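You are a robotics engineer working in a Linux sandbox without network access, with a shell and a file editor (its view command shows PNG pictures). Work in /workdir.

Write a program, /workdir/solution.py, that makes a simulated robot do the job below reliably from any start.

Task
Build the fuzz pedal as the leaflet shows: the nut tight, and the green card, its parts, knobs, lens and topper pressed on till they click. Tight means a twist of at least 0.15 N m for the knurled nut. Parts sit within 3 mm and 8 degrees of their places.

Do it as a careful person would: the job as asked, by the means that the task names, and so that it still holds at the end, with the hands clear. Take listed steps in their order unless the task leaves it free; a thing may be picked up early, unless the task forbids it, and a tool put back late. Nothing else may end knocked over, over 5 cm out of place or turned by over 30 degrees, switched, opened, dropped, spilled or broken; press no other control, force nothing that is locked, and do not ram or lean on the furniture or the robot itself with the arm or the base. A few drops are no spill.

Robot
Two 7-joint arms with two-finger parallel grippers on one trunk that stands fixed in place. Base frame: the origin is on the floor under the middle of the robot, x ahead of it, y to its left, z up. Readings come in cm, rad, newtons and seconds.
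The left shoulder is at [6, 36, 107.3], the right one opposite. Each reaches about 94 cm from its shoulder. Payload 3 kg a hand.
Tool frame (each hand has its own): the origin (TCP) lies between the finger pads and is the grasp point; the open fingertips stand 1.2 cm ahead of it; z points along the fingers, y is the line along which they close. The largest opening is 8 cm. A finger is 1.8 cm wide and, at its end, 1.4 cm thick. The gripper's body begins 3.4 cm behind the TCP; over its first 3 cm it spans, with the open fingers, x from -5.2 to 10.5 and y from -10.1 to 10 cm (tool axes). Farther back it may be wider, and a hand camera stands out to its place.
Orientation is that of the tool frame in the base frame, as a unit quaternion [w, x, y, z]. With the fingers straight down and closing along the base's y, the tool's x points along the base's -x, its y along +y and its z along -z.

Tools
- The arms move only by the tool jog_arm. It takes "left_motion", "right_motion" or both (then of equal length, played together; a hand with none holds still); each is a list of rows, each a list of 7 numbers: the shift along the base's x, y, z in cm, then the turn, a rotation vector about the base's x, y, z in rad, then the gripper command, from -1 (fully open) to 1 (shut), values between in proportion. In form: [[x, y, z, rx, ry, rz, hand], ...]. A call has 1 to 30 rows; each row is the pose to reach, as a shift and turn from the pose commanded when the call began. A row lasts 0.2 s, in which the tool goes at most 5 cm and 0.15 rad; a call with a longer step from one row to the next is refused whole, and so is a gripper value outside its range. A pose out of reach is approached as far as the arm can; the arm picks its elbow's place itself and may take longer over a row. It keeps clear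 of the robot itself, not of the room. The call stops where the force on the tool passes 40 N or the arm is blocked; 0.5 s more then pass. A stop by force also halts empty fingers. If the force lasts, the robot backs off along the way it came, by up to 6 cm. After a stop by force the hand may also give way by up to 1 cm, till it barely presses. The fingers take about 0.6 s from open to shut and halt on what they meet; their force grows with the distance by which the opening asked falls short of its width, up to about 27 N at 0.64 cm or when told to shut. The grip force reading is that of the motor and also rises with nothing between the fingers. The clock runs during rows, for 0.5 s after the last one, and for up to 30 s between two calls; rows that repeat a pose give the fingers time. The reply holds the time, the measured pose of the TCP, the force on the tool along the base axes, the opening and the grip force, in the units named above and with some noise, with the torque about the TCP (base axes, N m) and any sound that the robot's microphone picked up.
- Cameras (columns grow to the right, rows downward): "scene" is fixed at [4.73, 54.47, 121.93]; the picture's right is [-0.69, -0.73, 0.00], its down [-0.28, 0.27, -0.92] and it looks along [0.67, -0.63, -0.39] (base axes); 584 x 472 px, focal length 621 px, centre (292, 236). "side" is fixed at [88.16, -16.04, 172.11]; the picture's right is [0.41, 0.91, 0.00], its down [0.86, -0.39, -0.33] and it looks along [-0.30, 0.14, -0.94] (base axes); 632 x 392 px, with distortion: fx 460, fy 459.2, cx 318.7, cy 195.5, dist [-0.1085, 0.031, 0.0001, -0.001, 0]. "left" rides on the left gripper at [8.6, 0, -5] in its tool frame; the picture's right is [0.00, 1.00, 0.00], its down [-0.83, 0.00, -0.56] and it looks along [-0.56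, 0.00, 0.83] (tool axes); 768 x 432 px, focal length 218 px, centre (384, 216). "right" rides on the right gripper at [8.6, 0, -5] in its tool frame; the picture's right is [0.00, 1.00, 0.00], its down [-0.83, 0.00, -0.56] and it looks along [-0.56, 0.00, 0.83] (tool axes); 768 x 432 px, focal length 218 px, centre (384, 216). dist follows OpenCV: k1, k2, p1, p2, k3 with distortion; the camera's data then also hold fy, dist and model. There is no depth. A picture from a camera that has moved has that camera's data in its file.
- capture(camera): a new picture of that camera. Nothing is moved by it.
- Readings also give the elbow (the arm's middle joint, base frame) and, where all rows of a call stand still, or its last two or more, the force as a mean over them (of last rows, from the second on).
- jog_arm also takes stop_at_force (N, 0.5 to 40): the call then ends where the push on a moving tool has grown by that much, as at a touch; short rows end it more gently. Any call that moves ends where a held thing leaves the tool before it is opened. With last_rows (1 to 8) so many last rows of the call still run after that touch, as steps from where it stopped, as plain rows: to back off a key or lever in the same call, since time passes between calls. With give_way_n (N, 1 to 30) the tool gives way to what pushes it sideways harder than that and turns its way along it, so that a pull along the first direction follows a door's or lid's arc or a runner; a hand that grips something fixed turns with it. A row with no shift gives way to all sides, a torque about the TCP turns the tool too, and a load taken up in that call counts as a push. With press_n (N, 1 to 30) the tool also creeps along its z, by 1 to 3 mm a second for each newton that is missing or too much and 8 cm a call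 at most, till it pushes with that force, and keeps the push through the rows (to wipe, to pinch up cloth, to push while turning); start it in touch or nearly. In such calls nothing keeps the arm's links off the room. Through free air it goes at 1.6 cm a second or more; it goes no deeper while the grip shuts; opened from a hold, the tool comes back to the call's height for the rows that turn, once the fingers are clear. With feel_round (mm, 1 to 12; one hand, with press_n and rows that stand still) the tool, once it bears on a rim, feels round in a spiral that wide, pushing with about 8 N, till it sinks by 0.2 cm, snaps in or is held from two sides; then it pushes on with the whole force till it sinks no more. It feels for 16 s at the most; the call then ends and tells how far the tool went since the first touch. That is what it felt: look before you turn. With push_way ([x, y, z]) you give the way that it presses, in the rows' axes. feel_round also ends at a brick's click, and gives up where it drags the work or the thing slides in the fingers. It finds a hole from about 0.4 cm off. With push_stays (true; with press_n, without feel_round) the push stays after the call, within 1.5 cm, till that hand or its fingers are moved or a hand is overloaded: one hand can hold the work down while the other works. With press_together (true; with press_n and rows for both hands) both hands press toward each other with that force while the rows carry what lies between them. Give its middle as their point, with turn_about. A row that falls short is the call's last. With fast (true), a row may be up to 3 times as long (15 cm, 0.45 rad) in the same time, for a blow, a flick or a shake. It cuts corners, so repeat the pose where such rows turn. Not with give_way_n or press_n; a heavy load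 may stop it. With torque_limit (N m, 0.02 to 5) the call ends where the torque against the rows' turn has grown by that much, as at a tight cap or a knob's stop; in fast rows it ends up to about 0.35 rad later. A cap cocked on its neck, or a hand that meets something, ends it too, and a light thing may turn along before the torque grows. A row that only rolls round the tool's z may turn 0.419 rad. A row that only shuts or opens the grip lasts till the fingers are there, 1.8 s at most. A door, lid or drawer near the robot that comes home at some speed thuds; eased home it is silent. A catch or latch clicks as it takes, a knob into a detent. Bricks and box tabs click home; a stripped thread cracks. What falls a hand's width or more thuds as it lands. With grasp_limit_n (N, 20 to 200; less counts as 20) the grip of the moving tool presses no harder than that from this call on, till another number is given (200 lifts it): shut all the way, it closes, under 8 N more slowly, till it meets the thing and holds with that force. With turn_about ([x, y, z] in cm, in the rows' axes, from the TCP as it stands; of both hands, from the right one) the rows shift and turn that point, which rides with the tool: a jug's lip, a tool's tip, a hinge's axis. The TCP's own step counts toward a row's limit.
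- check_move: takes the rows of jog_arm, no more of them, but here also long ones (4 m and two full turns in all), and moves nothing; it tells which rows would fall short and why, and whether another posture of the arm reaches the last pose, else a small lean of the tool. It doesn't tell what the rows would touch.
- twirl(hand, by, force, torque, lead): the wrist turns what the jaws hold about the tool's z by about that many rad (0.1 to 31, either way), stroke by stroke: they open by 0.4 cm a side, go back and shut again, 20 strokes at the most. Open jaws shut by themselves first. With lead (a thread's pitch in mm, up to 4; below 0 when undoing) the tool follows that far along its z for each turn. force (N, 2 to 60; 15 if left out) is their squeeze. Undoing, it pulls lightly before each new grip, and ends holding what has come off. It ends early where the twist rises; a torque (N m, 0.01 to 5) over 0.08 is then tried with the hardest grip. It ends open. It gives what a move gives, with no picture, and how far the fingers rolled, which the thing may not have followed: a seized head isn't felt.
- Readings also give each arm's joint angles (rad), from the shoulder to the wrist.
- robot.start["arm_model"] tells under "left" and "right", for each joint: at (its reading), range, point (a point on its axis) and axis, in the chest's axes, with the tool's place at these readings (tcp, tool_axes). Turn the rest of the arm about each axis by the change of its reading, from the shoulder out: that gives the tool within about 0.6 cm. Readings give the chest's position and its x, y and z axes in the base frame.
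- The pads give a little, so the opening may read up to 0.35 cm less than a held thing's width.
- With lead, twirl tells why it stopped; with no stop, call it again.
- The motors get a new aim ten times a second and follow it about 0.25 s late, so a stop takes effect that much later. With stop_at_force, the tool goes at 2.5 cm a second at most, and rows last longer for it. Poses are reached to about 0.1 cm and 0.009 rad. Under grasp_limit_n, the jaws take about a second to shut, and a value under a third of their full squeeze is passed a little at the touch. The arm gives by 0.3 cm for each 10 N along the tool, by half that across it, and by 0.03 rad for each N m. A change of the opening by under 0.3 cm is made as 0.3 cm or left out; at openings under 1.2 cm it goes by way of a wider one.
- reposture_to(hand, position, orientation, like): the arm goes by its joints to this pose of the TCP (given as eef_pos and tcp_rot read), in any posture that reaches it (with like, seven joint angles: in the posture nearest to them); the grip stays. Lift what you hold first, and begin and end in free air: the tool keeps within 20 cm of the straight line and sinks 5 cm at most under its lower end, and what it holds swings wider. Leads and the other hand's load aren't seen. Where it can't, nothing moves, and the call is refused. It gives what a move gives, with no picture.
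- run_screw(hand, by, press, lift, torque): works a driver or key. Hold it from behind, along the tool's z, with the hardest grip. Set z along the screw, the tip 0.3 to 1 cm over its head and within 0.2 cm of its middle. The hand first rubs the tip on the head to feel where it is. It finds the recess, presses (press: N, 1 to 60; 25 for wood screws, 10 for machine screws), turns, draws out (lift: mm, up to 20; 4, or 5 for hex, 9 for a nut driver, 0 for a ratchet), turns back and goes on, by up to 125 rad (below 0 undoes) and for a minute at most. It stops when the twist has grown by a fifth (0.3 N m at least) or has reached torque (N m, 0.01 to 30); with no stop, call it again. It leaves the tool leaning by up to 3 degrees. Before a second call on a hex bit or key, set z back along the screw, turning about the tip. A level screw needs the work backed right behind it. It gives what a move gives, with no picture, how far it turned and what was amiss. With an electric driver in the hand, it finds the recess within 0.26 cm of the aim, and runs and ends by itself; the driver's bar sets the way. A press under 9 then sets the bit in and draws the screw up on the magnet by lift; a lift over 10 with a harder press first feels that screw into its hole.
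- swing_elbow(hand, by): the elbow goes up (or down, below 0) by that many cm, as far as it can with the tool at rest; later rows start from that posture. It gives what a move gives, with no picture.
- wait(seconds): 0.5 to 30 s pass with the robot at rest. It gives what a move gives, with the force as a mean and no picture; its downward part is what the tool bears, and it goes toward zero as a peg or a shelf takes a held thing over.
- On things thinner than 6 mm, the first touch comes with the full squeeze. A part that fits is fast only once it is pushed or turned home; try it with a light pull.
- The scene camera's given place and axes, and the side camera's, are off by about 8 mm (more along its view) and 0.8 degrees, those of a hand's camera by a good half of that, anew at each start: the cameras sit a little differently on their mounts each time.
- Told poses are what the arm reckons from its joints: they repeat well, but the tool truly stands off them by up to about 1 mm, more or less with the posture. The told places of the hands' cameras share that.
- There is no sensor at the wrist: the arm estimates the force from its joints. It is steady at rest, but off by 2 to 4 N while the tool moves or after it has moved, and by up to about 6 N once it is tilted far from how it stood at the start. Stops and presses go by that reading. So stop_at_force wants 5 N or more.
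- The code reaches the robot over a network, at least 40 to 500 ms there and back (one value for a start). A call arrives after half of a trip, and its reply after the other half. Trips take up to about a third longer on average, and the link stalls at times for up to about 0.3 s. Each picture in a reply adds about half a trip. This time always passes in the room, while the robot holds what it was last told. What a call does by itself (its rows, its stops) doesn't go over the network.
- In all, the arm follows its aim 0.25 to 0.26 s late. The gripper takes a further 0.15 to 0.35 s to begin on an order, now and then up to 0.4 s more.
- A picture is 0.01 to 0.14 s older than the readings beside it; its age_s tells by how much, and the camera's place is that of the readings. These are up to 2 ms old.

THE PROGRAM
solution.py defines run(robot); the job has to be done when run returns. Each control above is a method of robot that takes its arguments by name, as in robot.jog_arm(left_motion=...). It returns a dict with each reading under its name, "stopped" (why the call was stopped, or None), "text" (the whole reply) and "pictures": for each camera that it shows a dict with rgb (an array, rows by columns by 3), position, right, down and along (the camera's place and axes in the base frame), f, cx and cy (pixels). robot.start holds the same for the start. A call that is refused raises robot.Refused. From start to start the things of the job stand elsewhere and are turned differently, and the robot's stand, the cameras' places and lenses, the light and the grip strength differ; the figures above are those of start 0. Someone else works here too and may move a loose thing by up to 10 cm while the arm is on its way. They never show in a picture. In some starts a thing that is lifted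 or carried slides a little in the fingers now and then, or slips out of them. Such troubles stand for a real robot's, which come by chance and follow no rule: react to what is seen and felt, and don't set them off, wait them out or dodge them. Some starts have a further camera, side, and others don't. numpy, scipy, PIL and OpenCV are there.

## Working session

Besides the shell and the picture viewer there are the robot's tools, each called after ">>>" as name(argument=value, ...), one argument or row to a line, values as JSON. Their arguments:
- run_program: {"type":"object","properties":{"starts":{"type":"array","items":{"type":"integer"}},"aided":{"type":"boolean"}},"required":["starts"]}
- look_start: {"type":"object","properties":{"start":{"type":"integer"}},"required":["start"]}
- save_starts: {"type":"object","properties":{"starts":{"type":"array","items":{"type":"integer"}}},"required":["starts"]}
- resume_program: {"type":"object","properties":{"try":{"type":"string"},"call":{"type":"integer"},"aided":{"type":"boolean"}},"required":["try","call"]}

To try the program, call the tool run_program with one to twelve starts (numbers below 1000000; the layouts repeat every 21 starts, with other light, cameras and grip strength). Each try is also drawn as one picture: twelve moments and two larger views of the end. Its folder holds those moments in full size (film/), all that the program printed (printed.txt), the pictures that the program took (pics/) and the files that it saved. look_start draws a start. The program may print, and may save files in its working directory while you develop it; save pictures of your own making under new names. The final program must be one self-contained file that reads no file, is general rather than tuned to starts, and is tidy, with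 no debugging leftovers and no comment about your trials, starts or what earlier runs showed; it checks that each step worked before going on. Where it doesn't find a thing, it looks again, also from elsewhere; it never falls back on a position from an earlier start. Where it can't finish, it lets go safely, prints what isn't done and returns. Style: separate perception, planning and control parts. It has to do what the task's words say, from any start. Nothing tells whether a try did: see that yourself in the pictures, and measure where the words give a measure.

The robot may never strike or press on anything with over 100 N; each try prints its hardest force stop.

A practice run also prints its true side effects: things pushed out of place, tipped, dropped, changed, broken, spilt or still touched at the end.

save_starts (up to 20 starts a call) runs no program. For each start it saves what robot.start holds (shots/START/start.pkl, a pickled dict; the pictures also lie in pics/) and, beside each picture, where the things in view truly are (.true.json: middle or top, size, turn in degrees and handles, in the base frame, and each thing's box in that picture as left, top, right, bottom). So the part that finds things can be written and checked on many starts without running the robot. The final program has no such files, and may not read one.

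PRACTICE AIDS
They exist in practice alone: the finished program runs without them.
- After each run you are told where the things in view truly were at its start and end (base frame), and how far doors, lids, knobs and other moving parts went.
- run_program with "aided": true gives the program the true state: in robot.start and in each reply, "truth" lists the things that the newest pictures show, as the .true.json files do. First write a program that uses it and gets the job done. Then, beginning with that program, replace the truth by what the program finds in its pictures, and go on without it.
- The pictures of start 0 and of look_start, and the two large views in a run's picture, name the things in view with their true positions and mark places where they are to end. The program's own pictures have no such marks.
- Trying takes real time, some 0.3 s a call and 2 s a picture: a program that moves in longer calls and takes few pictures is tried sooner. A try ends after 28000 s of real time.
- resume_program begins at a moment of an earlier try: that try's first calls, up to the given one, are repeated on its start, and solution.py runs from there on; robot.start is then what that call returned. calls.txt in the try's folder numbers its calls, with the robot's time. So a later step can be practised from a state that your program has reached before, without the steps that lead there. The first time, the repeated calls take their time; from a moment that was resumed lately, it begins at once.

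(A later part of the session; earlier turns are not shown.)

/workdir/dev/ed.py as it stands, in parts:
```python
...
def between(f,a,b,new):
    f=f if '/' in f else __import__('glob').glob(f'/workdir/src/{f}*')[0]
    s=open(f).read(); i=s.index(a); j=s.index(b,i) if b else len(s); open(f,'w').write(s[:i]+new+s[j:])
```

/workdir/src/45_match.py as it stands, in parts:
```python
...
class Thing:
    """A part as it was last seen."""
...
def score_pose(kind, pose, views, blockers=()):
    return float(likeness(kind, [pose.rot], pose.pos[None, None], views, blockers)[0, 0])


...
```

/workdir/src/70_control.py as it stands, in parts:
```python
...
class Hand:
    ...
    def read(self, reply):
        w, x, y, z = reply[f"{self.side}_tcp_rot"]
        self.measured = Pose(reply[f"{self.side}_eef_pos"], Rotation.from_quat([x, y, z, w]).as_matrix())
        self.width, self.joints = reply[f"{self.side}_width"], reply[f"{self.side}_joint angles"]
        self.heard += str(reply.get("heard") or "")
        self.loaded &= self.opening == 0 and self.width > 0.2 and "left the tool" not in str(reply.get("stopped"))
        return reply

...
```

```bash
cd /workdir && cat src/70_control.py; cat src/80_job.py
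```

```text
# ---------------------------------------------------------------------------
# Control
# ---------------------------------------------------------------------------

EASY_POSTURE = [0.3, -0.2, 0.0, 2.2, 0.0, 1.1, 0.3]


class Mishap(Exception):
    """A move did not go as planned; the step can be tried again."""


class Unfinished(Exception):
    """The job cannot go on."""


class Hand:
    """One arm, steered by aims. It keeps track of the pose last commanded, since all rows count from that."""

    def __init__(self, robot, side):
        self.robot, self.side, self.camera = robot, side, Camera()
        self.opening, self.heard, self.loaded = 8.0, "", False
        self.read(robot.start)
        self.stay(0.0)

    def read(self, reply):
        w, x, y, z = reply[f"{self.side}_tcp_rot"]
        self.measured = Pose(reply[f"{self.side}_eef_pos"], Rotation.from_quat([x, y, z, w]).as_matrix())
        self.width, self.joints = reply[f"{self.side}_width"], reply[f"{self.side}_joint angles"]
        self.heard += str(reply.get("heard") or "")
        self.loaded &= self.opening == 0 and self.width > 0.2 and "left the tool" not in str(reply.get("stopped"))
        return reply

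    @property
    def cramped(self):
        """Whether the elbow has drifted far sideways or the wrist has flipped over."""
        return abs(self.joints[2]) > 0.8 or abs(self.joints[4]) > 1.9

    def rise(self, by, pace):
        self.follow(steps_along([self.aim, raised(self.aim, by)], pace, 5))

    def stay(self, about_yaw):
        """Takes the hand to be commanded to where it stands."""
        self.commanded, rot = self.measured, self.measured.rot
        yaw = about_yaw + wrap(heading(rot[:, 1]) - 90 - about_yaw)
        self.aim = np.array([*self.measured.pos, yaw, np.degrees(np.arcsin(rot[2, 0]))])

    def rows(self, aims):
        rows, last = [], np.zeros(3)
        for aim in aims:
            short = Rotation.from_matrix(tool_axes(*aim[3:]) @ self.commanded.rot.T).as_rotvec()
            long = short * (1 - 2 * np.pi / max(np.linalg.norm(short), 1e-9))
            last = long if short.any() and np.linalg.norm(long - last) < np.linalg.norm(short - last) else short
            rows.append([*(aim[:3] - self.commanded.pos).tolist(), *last.tolist(), 1 - float(self.opening) / 4])
        return {f"{self.side}_motion": rows}

    def reaches(self, way):
        return "fall short" not in self.robot.check_move(**self.rows(steps_along([self.aim, *way], 100, 45)[:30]))["text"]

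    def follow(self, aims, rows=22, **options):
        """Runs through some aims, a row each. Returns why the arm was stopped, if it was."""
        for first in range(0, len(aims), rows):
            part = aims[first:first + rows]
            reply = self.read(self.robot.jog_arm(**self.rows(part), **options))
            stopped = reply["stopped"]
            if "out of reach" in reply["text"] and np.linalg.norm(self.measured.pos - part[-1][:3]) > 0.25:
                stopped = stopped or "the arm fell short"
            if stopped:
                nearest = min(part, key=lambda aim: degrees_apart(tool_axes(*aim[3:]), self.measured.rot))
                self.stay(nearest[3])
                return stopped
            self.aim, self.commanded = np.array(part[-1]), tool_pose(part[-1])
        return None

    def travel(self, way, pace=4.2):
        """Goes through free air, coming to rest at each corner of the way."""
        aims = [aim for a, b in zip([self.aim, *way], way) for aim in steps_along([a, b], pace, 7.5) + [b]]
        if stopped := self.follow(aims + aims[-1:]):
            raise Mishap(stopped)
        if np.linalg.norm(self.measured.pos - self.commanded.pos) > 0.12:
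            self.commanded = Pose(self.measured.pos, self.commanded.rot)
        if degrees_apart(self.measured.rot, self.commanded.rot) > 0.8:
            self.commanded = Pose(self.commanded.pos, self.measured.rot)

    def creep(self, aim, pace, force):
        """Goes straight to an aim in short rows, unless a push grows to a force first. Returns whether one did."""
        sent, rot = self.commanded, tool_axes(*aim[3:])
        pace = max(pace, np.linalg.norm(aim[:3] - self.aim[:3]) / 28)
        stopped = self.follow(steps_along([self.aim, aim], pace, 5.0) + [aim], 30, stop_at_force=force)
        if stopped and "as was asked" in stopped and degrees_apart(sent.rot, rot) < 0.1:
            self.aim = np.array([*aim[:2], self.measured.pos[2], *aim[3:]])
            self.commanded = tool_pose(self.aim)
        return bool(stopped)

    def hold_still(self, rows, **options):
        motion = [[0.0] * 6 + [1 - float(self.opening) / 4]] * rows
        return self.read(self.robot.jog_arm(**{f"{self.side}_motion": motion}, **options))

    def open_to(self, opening):
        self.opening = opening
        self.hold_still(3)

    def feel_round(self, reach):
        """Presses a held part down lightly, feeling round for its way in."""
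        self.hold_still(6, press_n=8, feel_round=reach, push_way=[0, 0, -1])
        self.stay(self.aim[3])

    def twirl(self, degrees, torque):
        """Turns a nut down its thread by one stroke. Returns whether the twist has risen to the torque."""
        reply = self.read(self.robot.twirl(hand=self.side, by=float(np.radians(degrees)), force=25, torque=torque, lead=1.0))
        self.stay(self.aim[3] - degrees / 2)
        return "rose to the torque" in str(reply["stopped"])

    def unwind(self, aim):
        """Goes by the joints to a level aim at no yaw, with the elbow straight above the arm's line."""
        with suppress(self.robot.Refused):
            self.read(self.robot.reposture_to(hand=self.side, position=aim[:3].tolist(), orientation=[0, 0, 1, 0],
                                              like=EASY_POSTURE))
            self.stay(0.0)

    def look(self):
        return View(self.robot.capture(camera=self.side)["pictures"][self.side], self.camera, self.measured, self.width)
# ---------------------------------------------------------------------------
# The job
# ---------------------------------------------------------------------------

OVERVIEW = {"left": np.array([50.0, 18, 104, 0, 0]), "right": np.array([50.0, -22, 104, 0, 0])}
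PARKING = {"left": np.array([42.0, 52, 102, 0, 0]), "right": np.array([42.0, -52, 102, 0, 0])}
SURVEY_ROWS = {"left": (38, 26, 14), "right": (-3, -16, -29)}
HOVER = 3.5
NUT_TORQUE, NUT_STROKE = 0.25, 110  # the stroke keeps the fingers off the lamp


class Job:
    """Works through the seats with one arm over the bench at a time."""

    def __init__(self, robot):
        self.hands = {side: Hand(robot, side) for side in SHOULDERS}
        self.hand, self.bench, self.under_way = self.hands["left"], None, None

    # Getting about

    def withdraw(self, hand, goal):
        if np.abs(hand.aim - goal).max() > 1:
            hand.travel(Room(self.bench).route(hand.aim, goal, hand.opening) if self.bench and hand.aim[2] < 100 else [goal])

    def straighten(self, hand):
        """Brings an arm back into an easy posture, high above the bench."""
        if hand.aim[2] < 92:
            hand.rise(92 - hand.aim[2], 3.0)
        with suppress(Mishap):
            self.withdraw(hand, OVERVIEW[hand.side])
        if hand.aim[2] > 87:
            hand.unwind(OVERVIEW[hand.side])

    def park(self, hand):
        if hand.cramped:
            self.straighten(hand)
        self.withdraw(hand, PARKING[hand.side])

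    def use(self, side):
        """Makes an arm the working one, with the other out of its way."""
        if self.hand.side != side:
            self.park(self.hand)
            self.hand = self.hands[side]
        if self.hand.cramped:
            self.straighten(self.hand)
        return self.hand

    def go(self, room, options, opening):
        """Takes a hand to the first of some aims, each given with its arm, that it can reach."""
        for side, aim in options[:15]:
            hand = self.use(side)
            way = room.route(hand.aim, aim, max(opening, hand.opening))
            if hand.reaches(way):
                if opening != hand.opening and hand.aim[2] < way[0][2] - 0.5:
                    hand.travel(way[:1])
                hand.opening = opening
                hand.travel(way)
                return aim
        raise Mishap("no arm reaches there")

    # Looking

    def sweep(self, side, yaw=0, pitch=20, height=17):
        """Pictures of one arm's half of the bench."""
        views, room = [], Room(self.bench)
        for x, opening, rows in ((-8, 8.0, SURVEY_ROWS[side]), (3, 3.0, SURVEY_ROWS[side][::-1])):
            for y in rows:
                eye, options = self.bench.mat([x, y, height]), []
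                for back in range(0, 20, 2):
                    aim = np.array([*(eye - tool_axes(yaw, pitch) @ CAMERA_MOUNT.pos - back * X), yaw, pitch])
                    aim[2] = max(aim[2], room.safe + FINGERTIP + 1)
                    if strain(side, aim) < 0.9 and room.floors(aim, opening)[0] < aim[2] - 0.5:
                        options.append((side, aim))
                if options:
                    self.go(room, options, opening)
                    views.append(self.hand.look())
        return views

    def survey(self):
        """Finds the mat, learns how the hand cameras sit, and takes stock of the kit."""
        views = {}
        for side, hand in self.hands.items():
            hand.travel([OVERVIEW[side]])
        for side, hand in self.hands.items():
            views[side] = [hand.look()]
            balance_colours(hand.camera, views[side])
        mat, score = find_mat(views["left"] + views["right"])
        if score < 0.1:
            raise Unfinished("the mat is not in sight")
        self.park(self.hands["right"])
        self.bench = bench = Bench(mat)
        close = {side: self.sweep(side) for side in SHOULDERS}
        for side, hand in self.hands.items():
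            calibrate_mount(hand.camera, views[side] + close[side])
            balance_colours(hand.camera, views[side] + close[side])
        both = [view.renewed() for view in close["left"] + close["right"]]
        bench.mat = bench.pedal = fit(MAT, mat, both, (1, 1, 0, 0, 0, 2), (12, 8, 5, 3, 2))[0]
        bench.locate_pedal(both)
        bench.take_stock(both, [KINDS["card"], KINDS["cover"]])
        for side, hand in self.hands.items():
            refine_mount(hand.camera, [view.renewed() for view in views[side] + close[side]], bench.solids())
        both = [view.renewed() for view in both]
        bench.locate_pedal(both)
        bench.take_stock(both, KINDS.values())

    def look_at(self, thing, height=10.5):
        """Adds a picture of a part, or of where it was, from a new side."""
        self.go(*plan_looks(self.bench, thing, thing.views, self.hand, height), 8.0)
        thing.views.append(self.hand.look())

    def inspect(self, thing, seat):
        """Looks at a part from close by, from more sides till two sightings agree. Returns whether it is there."""
        at_pedal, seen = self.bench.at_pedal(thing.pose.pos), thing
        thing.views = []
        for count in (1, 2, 3):
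            self.look_at(thing)
            if at_pedal and count == 1:
                continue
            before, seen = seen, self.bench.recognise(thing, thing.views, seat)
            if seen.score > SURE and before.score > LIKELY and seen.agrees_with(before) or count > 1 and seen.score < 0:
                break
        if seen.score > thing.least:
            thing.pose = seen.pose
        thing.score = seen.score
        if at_pedal:
            self.bench.locate_pedal(thing.views, 0.15)
        return seen.score > thing.least

    def searches(self, lost):
        """Sets of views in which to seek a part: round where it was lost, then of the whole bench from more sides."""
        sides = sorted(SHOULDERS, key=lambda side: side != self.hand.side)
        if lost:
            yield lost.views
            self.look_at(lost, 17)
            yield lost.views
        for yaw, pitch, height in ((0, 20, 17), (50, 15, 13), (-50, 15, 13)):
            for side in sides:
                yield self.sweep(side, yaw, pitch, height)

    def find(self, seat, thing):
        """A loose part for a seat, freshly seen: the given one if it is still there."""
        kind, bench, rejected = seat.kind, self.bench, []

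        def confirmed(candidate):
            if self.inspect(candidate, seat):
                return True
            bench.loose.remove(candidate)
            rejected.append(Thing(kind, candidate.pose, candidate.score))
            return False

        thing = thing if thing in bench.loose else bench.nearest(kind)
        if thing and confirmed(thing):
            return thing
        for stage, views in enumerate(self.searches(thing)):
            for _ in range(3):
                bench.take_stock(views, [kind], 0.15 if thing and stage < 2 else 0.0, rejected)
                other = bench.nearest(kind)
                if not other or thing and stage == 0 and bench.missing(kind):
                    break
                if confirmed(other):
                    return other
        for other in sorted(rejected, key=lambda other: -other.score):  # the fingers will tell whether it is there
            if other.score > FAINT and not bench.at_pedal(other.pose.pos):
                other.least = FAINT
                bench.loose.append(other)
                if confirmed(other):
                    return other
        raise Unfinished(f"no {kind.name} is to be found")

    # Handling

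    def approach(self, thing, seat):
        """Plans a move, brings the hand over the part and corrects the move by a last look."""
        for first in (True, False, False, False):
            planner = Planner(self.bench, thing, seat, self.hand.side)
            untried = (move for move in planner.moves() if not any(move.resembles(old) for old in thing.failures))
            move = next((move for move in islice(untried, 40) if self.can_make(move, planner.room)), None)
            if not move:
                thing.failures.clear()
                raise Mishap(f"the {thing.kind.name} cannot be taken where it lies")
            self.go(Room(self.bench), [(move.side, raised(move.pick, HOVER + thing.kind.half))], move.grip.opening)
            view = self.hand.look()
            if not still_there(thing, view):
                if not first:  # it was seen again just now, so it is this picture that misleads
                    return move, planner
                if not self.inspect(thing, seat):
                    raise Mishap(f"the {thing.kind.name} is no longer there")
                continue
            thing.views = thing.views[-2:] + [view]
            seen = self.bench.recognise(thing, thing.views, seat)
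            change, thing.pose = seen.pose @ thing.pose.inverse(), seen.pose
            corrected = np.array([*change(move.pick[:3])[:2], move.pick[2], move.pick[3] + change.yaw, move.pick[4]])
            if np.linalg.norm(change(move.pick[:3]) - move.pick[:3]) < 0.2 and degrees_apart(change.rot, np.eye(3)) < 10:
                move.pick = corrected
                return move, planner
        raise Mishap(f"the pictures of the {thing.kind.name} disagree")

    def can_make(self, move, room):
        hand, over = self.use(move.side), raised(move.pick, HOVER)
        carrying = room.route(over, raised(move.put, HOVER), move.grip.width)
        return hand.reaches([*room.route(hand.aim, over, 8)[1:], move.pick, *carrying, move.put])

    def advance(self, thing, seat):
        """Makes one move with a part: on to its seat, or to where and how it is easier to take."""
        move, planner = self.approach(thing, seat)
        hand, grip, kind = self.hand, move.grip, thing.kind
        thing.failures.append(move)
        hand.travel([raised(move.pick, hand.aim[2] - move.pick[2])])
        if hand.creep(move.pick, 0.25, 8) and hand.aim[2] > move.pick[2] + 0.15:
            raise Mishap(f"the fingers met something beside the {kind.name}")
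        hand.open_to(0.0)
        hand.loaded = True
        if not (grip.width - 0.35 if move.seat else min(kind.size) / 2) < hand.width < grip.width + 0.3:
            if hand.width < 0.2 and thing.score < SURE:
                self.bench.loose.remove(thing)
                self.bench.phantoms.append(Thing(kind, thing.pose))
            hand.open_to(grip.opening)
            raise Mishap(f"the fingers missed the {kind.name}")
        hand.heard, self.under_way = "", move
        thing.sank, thing.clicked, thing.least = False, False, LIKELY
        self.carry(grip, planner.room, raised(move.put, 1.5 + (seat.entry - seat.release if move.seat else 0)))
        if move.seat:
            self.insert(move, planner)
        else:
            self.set_down(grip, move.put)
            thing.pose = move.outcome
        thing.failures.remove(move)

    def carry(self, grip, room, aim):
        hand, thing = self.hand, grip.thing
        try:
            hand.travel(room.route(hand.aim, aim, grip.width, grip.held(thing.kind.skin)), 3.0)
            if not hand.loaded:
                raise Mishap(f"the {thing.kind.name} slipped out")
        finally:
            thing.pose = hand.measured @ grip.held

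    def set_down(self, grip, aim):
        self.hand.creep(aim, 0.15, 9)
        self.let_go(grip, grip.release + 0.4)

    def let_go(self, grip, opening):
        hand = self.hand
        grip.thing.pose = hand.measured @ grip.held
        hand.open_to(min(max(opening, hand.width + 0.5), 8))
        hand.travel([raised(hand.aim, 1.0 + 2 * grip.thing.kind.half)], 1.0)

    def insert(self, move, planner):
        """Lowers the held part on to its seat, feeling for the way in where it does not sink at once."""
        hand, grip, seat, thing = self.hand, move.grip, move.seat, move.grip.thing
        self.bench.locate_pedal([hand.look()], 0.1)
        target = self.bench.pedal @ seat.pose(seat.release)
        put = grip.putting(target.pos, move.put[3] + target.yaw - planner.pedal.yaw, move.put[4])
        hand.travel([raised(put, seat.entry - seat.release + 0.4)], 0.6)
        hand.creep(raised(put, -0.5), 0.12, 7)
        before, slack = np.inf, seat.slack
        while hand.loaded and slack < (proud := hand.measured.pos[2] - put[2]) < before - 0.1:
            hand.feel_round(seat.feel)
            before, slack = proud, max(slack, 0.25)
        if not hand.loaded or hand.measured.pos[2] - put[2] > slack:
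            raise Mishap(f"the {thing.kind.name} did not sink on to its seat")
        self.let_go(grip, grip.release)
        thing.sank, thing.clicked = True, "snap" in hand.heard

    def fingertips_over(self, thing, seat):
        """Brings the fingertips over a seated part. Returns the aim at which they would touch it once it is home."""
        options = [(side, raised(aim, 0.7)) for side, aim in plan_presses(self.bench, thing, seat, self.hand)]
        return raised(self.go(Room(self.bench), options, thing.kind.press[1]), -0.7)

    def push(self, home, force):
        """Pushes down with a force and draws back. Returns how far the part stands proud."""
        self.hand.creep(raised(home, -0.2 - 0.04 * force), 0.07, force)
        proud = self.hand.measured.pos[2] - home[2]
        self.hand.travel([raised(home, 0.7)], 0.5)
        return proud

    def press(self, thing, seat):
        """Pushes a seated part home with the fingertips. Returns whether it clicked."""
        home = self.fingertips_over(thing, seat)
        self.hand.heard = ""
        for force in (20, 27) if thing.kind.blank else (20, 27, 33):
            proud = self.push(home, force)
            if "snap" in self.hand.heard:
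                return True
            if force > 20 and proud < 0.12:
                break
        if thing.kind.blank:  # it does not catch, so it is upside down
            thing.pose = Pose(thing.pose.pos, thing.pose.rot @ spin(180, X))
        return False

    def tighten(self, thing, seat):
        """Runs the nut down its thread until the twist has risen twice, and feels whether it is down."""
        middle, sweep = self.bench.pedal([*seat.place, seat.home + 0.15 + FINGERTIP]), np.array([0, 0, 0, NUT_STROKE, 0])
        options = [(cost + strain(side, aim - sweep) + 0.5 * (side != self.hand.side), side, raised(aim, 1.6))
                   for side in SHOULDERS for yaw in (NUT_STROKE / 2, NUT_STROKE / 2 + 180)
                   for aim, cost in windings(side, np.array([*middle, self.bench.pedal.yaw + yaw, 0]))]
        options = [option[1:] for option in sorted(options, key=lambda option: option[0]) if option[0] < np.inf]
        start = raised(self.go(Room(self.bench), options, thing.kind.size[0] + 1.0), -1.6)
        if self.hand.creep(start, 0.2, 9):
            raise Mishap("the fingers met something beside the nut")
        rises = 0
        for _ in range(27):
            rises += self.hand.twirl(NUT_STROKE, NUT_TORQUE)
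            self.hand.travel([start], 1.0)
            if rises == 2:
                break
        return self.push(self.fingertips_over(thing, seat), 7) < 0.18 and rises == 2

    def install(self, seat):
        """Brings a part to its seat and makes it fast, looking at it before and after each move."""
        bench, thing, doubted, threaded = self.bench, None, False, False
        for _ in range(24):
            try:
                if not threaded:  # lifting a nut that has been turned would lift the pedal
                    thing = self.find(seat, thing)
                    if doubted or not seat.holds(bench.pedal.inverse() @ thing.pose):
                        doubted = False
                        self.advance(thing, seat)
                        continue
                threaded = seat.kind.name == "nut"
                if self.tighten(thing, seat) if threaded else seat.home is None or thing.clicked or self.press(thing, seat):
                    bench.loose.remove(thing)
                    bench.phantoms.clear()
                    bench.fitted.append(Thing(seat.kind, seat.pose(seat.home or seat.rest)))
                    return
                doubted = True
            except Mishap as mishap:
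                print(f"Trying again: {mishap}.")
                self.recover()
        raise Unfinished(f"the {seat.kind.name} would not go on")

    def recover(self):
        """Puts whatever the hand holds back where it was taken, and lifts the hand clear."""
        hand, move = self.hand, self.under_way
        if hand.loaded:
            try:
                self.carry(move.grip, Room(self.bench, move.grip.thing), raised(move.pick, 1.5))
                self.set_down(move.grip, move.pick)
            except Mishap:
                if hand.loaded:
                    self.set_down(move.grip, raised(hand.aim, TABLE_Z - hand.aim[2]))
        hand.rise(4.0, 1.0)
        self.straighten(hand)


def run(robot):
    job, done = Job(robot), 0
    try:
        job.survey()
        for seat in SEATS:
            job.install(seat)
            done += 1
        print("The pedal is built.")
    except (Unfinished, Mishap, robot.Refused) as problem:
        print(f"Stopped: {problem}. Not done: {', '.join(seat.kind.name for seat in SEATS[done:])}.")
        job.recover()
    with suppress(Mishap):
        job.park(job.hand)
```

```bash
cd /workdir && cat dev/build.py dev/ed.py dev/trace.py dev/drop.py dev/drop_cfg.py dev/t_large.py
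```

```text
import glob,sys,re
parts=[open(f).read().strip('\n') for f in sorted(glob.glob('/workdir/src/*.py'))]
s='\n\n\n'.join(parts)+'\n'
if len(sys.argv)>1: s+='\n'+''.join(open('/workdir/dev/%s.py'%n).read() for n in sys.argv[1:])
open('/workdir/solution.py','w').write(s); compile(s,'solution.py','exec'); print(s.count('\n'),'lines')
def sub(f,a,b):
    f=f if '/' in f else __import__('glob').glob(f'/workdir/src/{f}*')[0]
    s=open(f).read(); assert s.count(a)==1,(f,a[:80],s.count(a)); open(f,'w').write(s.replace(a,b))
def between(f,a,b,new):
    f=f if '/' in f else __import__('glob').glob(f'/workdir/src/{f}*')[0]
    s=open(f).read(); i=s.index(a); j=s.index(b,i) if b else len(s); open(f,'w').write(s[:i]+new+s[j:])
import time as _time, pickle as _pickle, traceback as _tb
_S=dict(t=0,truth={},job=None,n=0,views=[])
_print=print
def _log(*a):
    with open('trace.txt','a') as f: _print(f"[{_S['n']}]",*a,file=f)
def print(*a):
    _log(*[_short(str(x)) for x in a])
    if not str(a[0]).startswith('Trying'): _print(*a,flush=True)
def _m(p): b=_S['job'].bench; return '('+','.join(f'{v:.2f}' for v in (b.pedal.local(p[:3]) if b else p[:3]))+')'
def _aim(a): return _m(a)+f'y{a[3]:.0f}p{a[4]:.0f}'
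def _th(t): return f'{t.kind.name} {_m(t.pose.pos)} yaw{t.pose.yaw:.0f} t{t.pose.tilt:.0f} s{t.score:.2f}'
def _true(kind,pos):
    T=[t for t in _S['truth'] if kind.name.split()[-1] in t['name']]
    if not T: return ''
    t=min(T,key=lambda t:np.linalg.norm(np.array(t['centre'])[:2]-pos[:2]))
    return f" TRUE d{(np.array(t['centre'])-pos).round(1).tolist()} y{wrap(t['yaw']+90):.0f} t{t['tilt']}"
import re as _re
def _short(s):
    s=_re.sub(r'stopped in row \d+ \(\w+ hand\): ','',s).split('; the commanded')[0]
    return {'the force on the tool changed by as much as was asked':'touch','it sank and bears again, or is held from two sides':'sank/held'}.get(s,s[:90])
class _Robot:
    def __init__(s,r): s._r=r; s.start=r.start; s.Refused=r.Refused
    def __getattr__(s,name):
        f=getattr(s._r,name)
        def call(**k):
            r=f(**k); _S['n']+=1; _S['t']=r.get('time',_S['t'])
            if name=='capture' and r.get('truth') is not None: _S['truth']=r['truth']
            side=k.get('hand') or ('left' if 'left_motion' in k else 'right')
            if name=='jog_arm': _S['q']=r.get(side+'_joint angles',r.get(side+'_joint_angles',[0]))
            if name=='twirl': _S['tw']=_S.get('tw',0)+1
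            if name=='check_move':
                if 'fall short' in r['text']: _log('   short',r['text'].split('(',1)[1][:70])
            elif name!='capture' and (r.get('stopped') or r.get('heard') or 'feel_round' in k or 'out of reach' in r['text'] ) and not (name=='jog_arm' and k.get('stop_at_force',0)>15 and 'asked' in str(r.get('stopped'))):
                x=[l for l in r['text'].split('\n') if 'since the first' in l or 'rolled' in l or 'out of reach' in l]
                _log('   ',name[:3],'feel' if 'feel_round' in k else k.get('stop_at_force',''),_m(np.array(r[side+'_eef_pos'])),'F',np.round(r[side+'_wrist_force']).tolist(),f"w{r[side+'_width']}",r.get('heard') or '',
                     _short(str(r.get('stopped'))),[l.split(':')[-1] for l in x] or '', f"stroke {_S['tw']}" if name=='twirl' else '', np.round(_S['q'],1).tolist() if 'blocked' in str(r.get('stopped')) or '40 N' in str(r.get('stopped')) else '')
            return r
        return call
def _wrap(owner,name,after=None,before=None):
    f=owner[name] if isinstance(owner,dict) else getattr(owner,name)
    def g(*a,**k):
        if before: before(*a,**k)
        r=f(*a,**k)
        if after: after(r,*a,**k)
        return r
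    owner.__setitem__(name,g) if isinstance(owner,dict) else setattr(owner,name,g)
def _save(job,tag):
    b=job.bench; P=lambda p:(p.pos,p.rot); L=lambda ts:[(t.kind.name,P(t.pose),t.score) for t in ts]
    _pickle.dump(dict(mat=P(b.mat),pedal=P(b.pedal),loose=L(b.loose),fitted=L(b.fitted),side=job.hand.side,n=_S['n'],
        hands={s:(P(h.camera.mount),h.camera.gain,h.aim,P(h.commanded),h.opening) for s,h in job.hands.items()}),open(f'state_{tag}.pkl','wb'))
def _restore(job,f):
    d=_pickle.load(open(f,'rb')); b=job.bench=Bench(Pose(*d['mat'])); b.pedal=Pose(*d['pedal'])
    b.loose,b.fitted=([Thing(KINDS[n],Pose(*p),s) for n,p,s in d[k]] for k in('loose','fitted')); job.hand=job.hands[d['side']]
    for s,(m,g,a,c,o) in d['hands'].items():
        h=job.hands[s]; h.camera.mount,h.camera.gain,h.aim,h.commanded,h.opening=Pose(*m),g,a,Pose(*c),o
def _looked(v,h): _S['views'].append((_S['n'],h.side,v.opening,(v.hand.pos,v.hand.rot),_S['truth'])); v.n=_S['n']; _pickle.dump(_S['views'],open('views.pkl','wb'))
_wrap(Hand,'look',_looked)
_wrap(Job,'__init__',lambda r,j,*a:_S.update(job=j))
_wrap(Job,'survey',lambda r,j:_log('mat',j.bench.mat.pos.round(2),f'{j.bench.mat.yaw:.2f}','pedal',j.bench.pedal.pos.round(2),f'{j.bench.pedal.yaw:.2f}','missing',[k.name for k in KINDS.values() if j.bench.missing(k)],'low',[_th(t) for t in j.bench.loose if t.score<.25]))
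_wrap(Job,'install',before=lambda j,s:(_log('=====',len(j.bench.fitted),s.kind.name,f'cpu{_time.process_time():.0f}',j.hand.side[0],np.round(_S['q'],1).tolist()),_save(j,len(j.bench.fitted))))
_wrap(Job,'inspect',lambda r,j,t,s:_log(' see' if r else ' NOT',_th(t),f'v{len(t.views)}',_true(t.kind,t.pose.pos)))
_wrap(Job,'sweep',before=lambda j,*a:_log(' sweep',*a))
def _appr(r,j,t,s):
    m=r[0]; g=m.grip; _log(' FIT' if m.seat else ' MAT',m.side[0],f'c{m.cost:.1f} d{g.depth:.2f} p{g.price:.1f} w{g.width:.2f}',_aim(m.pick),'>',_aim(m.put),_true(t.kind,t.pose.pos))
_wrap(Job,'approach',_appr)
_wrap(Job,'insert',before=lambda j,m,p:_S.update(load=m.grip))
def _load(v,h):
    g=_S.pop('load',None)
    if g: _log(f'  load w{v.opening}',_true(g.thing.kind,(v.hand@g.held).pos))
_wrap(Hand,'look',_load)
_wrap(Job,'straighten',lambda r,j,h:_log('  ->',np.round(h.joints,1).tolist()),lambda j,h:_log('  straighten',h.side,np.round(h.joints,1).tolist()))
_wrap(Job,'push',lambda r,j,h,f:_log(f'  push {f} proud {r:.2f}',j.hand.heard))
_wrap(globals(),'still_there',lambda r,t,v:r or _log('  hover doubt',_true(t.kind,t.pose.pos)))
_wrap(Job,'let_go',before=lambda j,g,o:_log('  let go',_m((j.hand.measured@g.held).pos-g.thing.kind.half*Z)))
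_run=run
def run(robot):
    try: _run(_Robot(robot))
    except Exception: _log(_tb.format_exc()[-1500:])
    _log('END',f'cpu{_time.process_time():.0f} t{_S["t"]:.0f} mem{__import__("resource").getrusage(0).ru_maxrss//1024}')
# practice: lets the card or cover go part way through its first carry
import os as _os
_N=int(_os.getcwd().split('start')[-1].split('_')[0]); _CFG={}; exec(open('/workdir/dev/drop_cfg.py').read(),_CFG); _C=_CFG['cfg'](_N)
_carry=Job.carry
def _dropping(j,grip,room,aim):
    h,t=j.hand,grip.thing
    if t.kind.name!=_C['kind'] or _S.get('dropped'): return _carry(j,grip,room,aim)
    _S['dropped']=True
    way=room.route(h.aim,aim,grip.width,grip.held(t.kind.skin)); a=way[0]; d=unit((aim-a)*[1,1,0,0,0]); d=np.array(_C.get('dir',d))
    h.travel([a],3.0); h.follow(steps_along([a,a+d*_C['d']+_C.get('by',0)],3.0,5)); h.opening=8.0
    h.follow([h.aim+d*k for k in(1.5,3,4.5,4.5)]); h.open_to(0.); h.loaded=False; t.pose=h.measured@grip.held
    _log('DROPPED',_C); raise Mishap('dropped on purpose')
Job.carry=_dropping
SEATS[:]=[s for s in SEATS if s.kind.name in _C['seats']]
if _C.get('look_only'):
    _find=Job.find
    def _f(j,seat,thing):
        if not _S.get('dropped'): return _find(j,seat,thing)
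        _save(j,'drop'); thing.views=[]
        for h in(10.5,10.5,17,17,17): j.look_at(thing,h)
        _log('TRUTH',[t for t in _S['truth'] if _C['kind'] in t['name']]); raise Unfinished('looked')
    Job.find=_f
def cfg(n):
    if n<93: return dict(kind='card',d=[1,2.5,4,5,6,8,10.5,12.5][n-85],seats=['card'],look_only=True)
    return dict(kind='cover',d=[1,2,3,4,5,6.5,8,9.5][(n-93)%8],seats=['spacer','card','cover'],look_only=True)
exec(open('/workdir/dev/src.py').read())
ims=[]
for run,name in [(f'031_start{s}','card') for s in range(85,93)]+[(f'032_start{s}','cover') for s in range(93,101)]:
    V=run_views(run); B=run_bench(run,'drop'); k=KINDS[name]; th=[t for t in B.loose if t.kind is k][0]
    T=[t for t in V[V.list[-1]].truth if name in t['name']][0]; line=f"{run} t{T['tilt']} y{wrap(T['yaw']+90):.0f}"
    for m in (2,3,5):
        vs=[V[n] for n in V.list[-5:][:m]]; t0=time.time(); F=sorted(match_tumbled(k,th.pose.pos,vs,B.large_solids(k)),key=lambda t:-t.score)
        if not F: line+=' | none'; continue
        f=F[0]; c=f.pose([0,0,1.81 if name=='card' else 0]); o=[g for g in F if degrees_apart(g.pose.rot,f.pose.rot)>20]
        line+=f" | d{np.linalg.norm(c-T['centre']):.1f} t{f.pose.tilt:.0f} y{f.pose.yaw:.0f} s{f.score:.2f}/{o[0].score:.2f} m{f.met:.2f}/{max(g.met for g in o):.2f}"
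    print(line,flush=True)
```

```bash
cd /workdir && cat > /tmp/e.py <<'EOF'
exec(open('/workdir/dev/ed.py').read())
between('45',"    T = [Thing(kind, pose, score_pose","\n\ndef read_pointer",
'''    return [Thing(kind, pose, max(score_pose(kind, pose, views, blockers), met - 0.35) - 0.04 - 0.1 * (pose.tilt > 125))
            for pose, met in fits]
''')
EOF
python3 /tmp/e.py && sed -i 's/ m{f.met:.2f}\/{max(g.met for g in o):.2f}//' dev/t_large.py && python3 dev/build.py && python3 dev/t_large.py
```

```text
2045 lines
031_start85 t20 y0 | d0.1 t20 y-0 s0.71/0.03 | d0.1 t20 y0 s0.58/0.02 | d0.1 t19 y0 s0.50/0.06
031_start86 t117 y-172 | d2.1 t166 y-1 s0.05/-0.07 | d0.1 t118 y3 s0.33/0.24 | d0.1 t118 y3 s0.39/0.29
031_start87 t0 y1 | d0.2 t1 y1 s0.44/0.05 | d0.3 t2 y1 s0.43/0.02 | d0.2 t0 y1 s0.58/0.09
031_start88 t0 y2 | d0.1 t0 y2 s0.56/0.08 | d0.1 t0 y2 s0.64/0.13 | d0.1 t0 y2 s0.70/0.17
031_start89 t0 y1 | d0.0 t0 y1 s0.70/0.22 | d0.1 t0 y1 s0.72/0.21 | d0.1 t0 y2 s0.72/0.21
031_start90 t0 y1 | d0.1 t0 y1 s0.59/0.06 | d0.1 t0 y1 s0.65/0.12 | d0.1 t0 y1 s0.70/0.16
031_start91 t118 y175 | d0.1 t118 y-0 s0.26/0.04 | d0.1 t117 y-0 s0.22/0.07 | d0.8 t101 y-0 s-0.08/-0.09
031_start92 t9 y0 | d0.2 t9 y0 s0.25/0.08 | d0.2 t9 y0 s0.33/0.06 | d0.1 t8 y-0 s0.33/-0.02
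032_start93 t3 y-176 | d0.1 t3 y-176 s0.83/0.65 | d0.0 t3 y-176 s0.78/0.49 | d0.0 t3 y-176 s0.78/0.48
032_start94 t0 y0 | d0.1 t0 y-0 s0.86/0.68 | d0.1 t0 y-0 s0.85/0.68 | d0.1 t0 y-0 s0.86/0.68
032_start95 t3 y0 | d0.1 t3 y-0 s1.22/0.86 | d0.1 t3 y-0 s1.22/0.89 | d0.1 t3 y-0 s1.16/0.89
032_start96 t30 y10 | d0.1 t30 y10 s0.70/0.61 | d0.1 t30 y10 s0.68/0.62 | d0.1 t30 y10 s0.71/0.63
032_start97 t49 y-10 | d0.0 t49 y-9 s0.81/0.78 | d0.0 t49 y-9 s0.79/0.77 | d0.0 t49 y-9 s0.73/0.66
032_start98 t180 y172 | none | d0.2 t177 y-8 s0.45/0.36 | d0.2 t177 y-8 s0.45/0.31
032_start99 t43 y-2 | d0.1 t42 y0 s0.70/0.59 | d0.1 t42 y0 s0.77/0.62 | d0.1 t42 y0 s0.70/0.58
032_start100 t29 y-5 | d0.1 t29 y-0 s0.72/0.57 | d0.1 t29 y-0 s0.67/0.49 | d0.0 t29 y-0 s0.65/0.49
```

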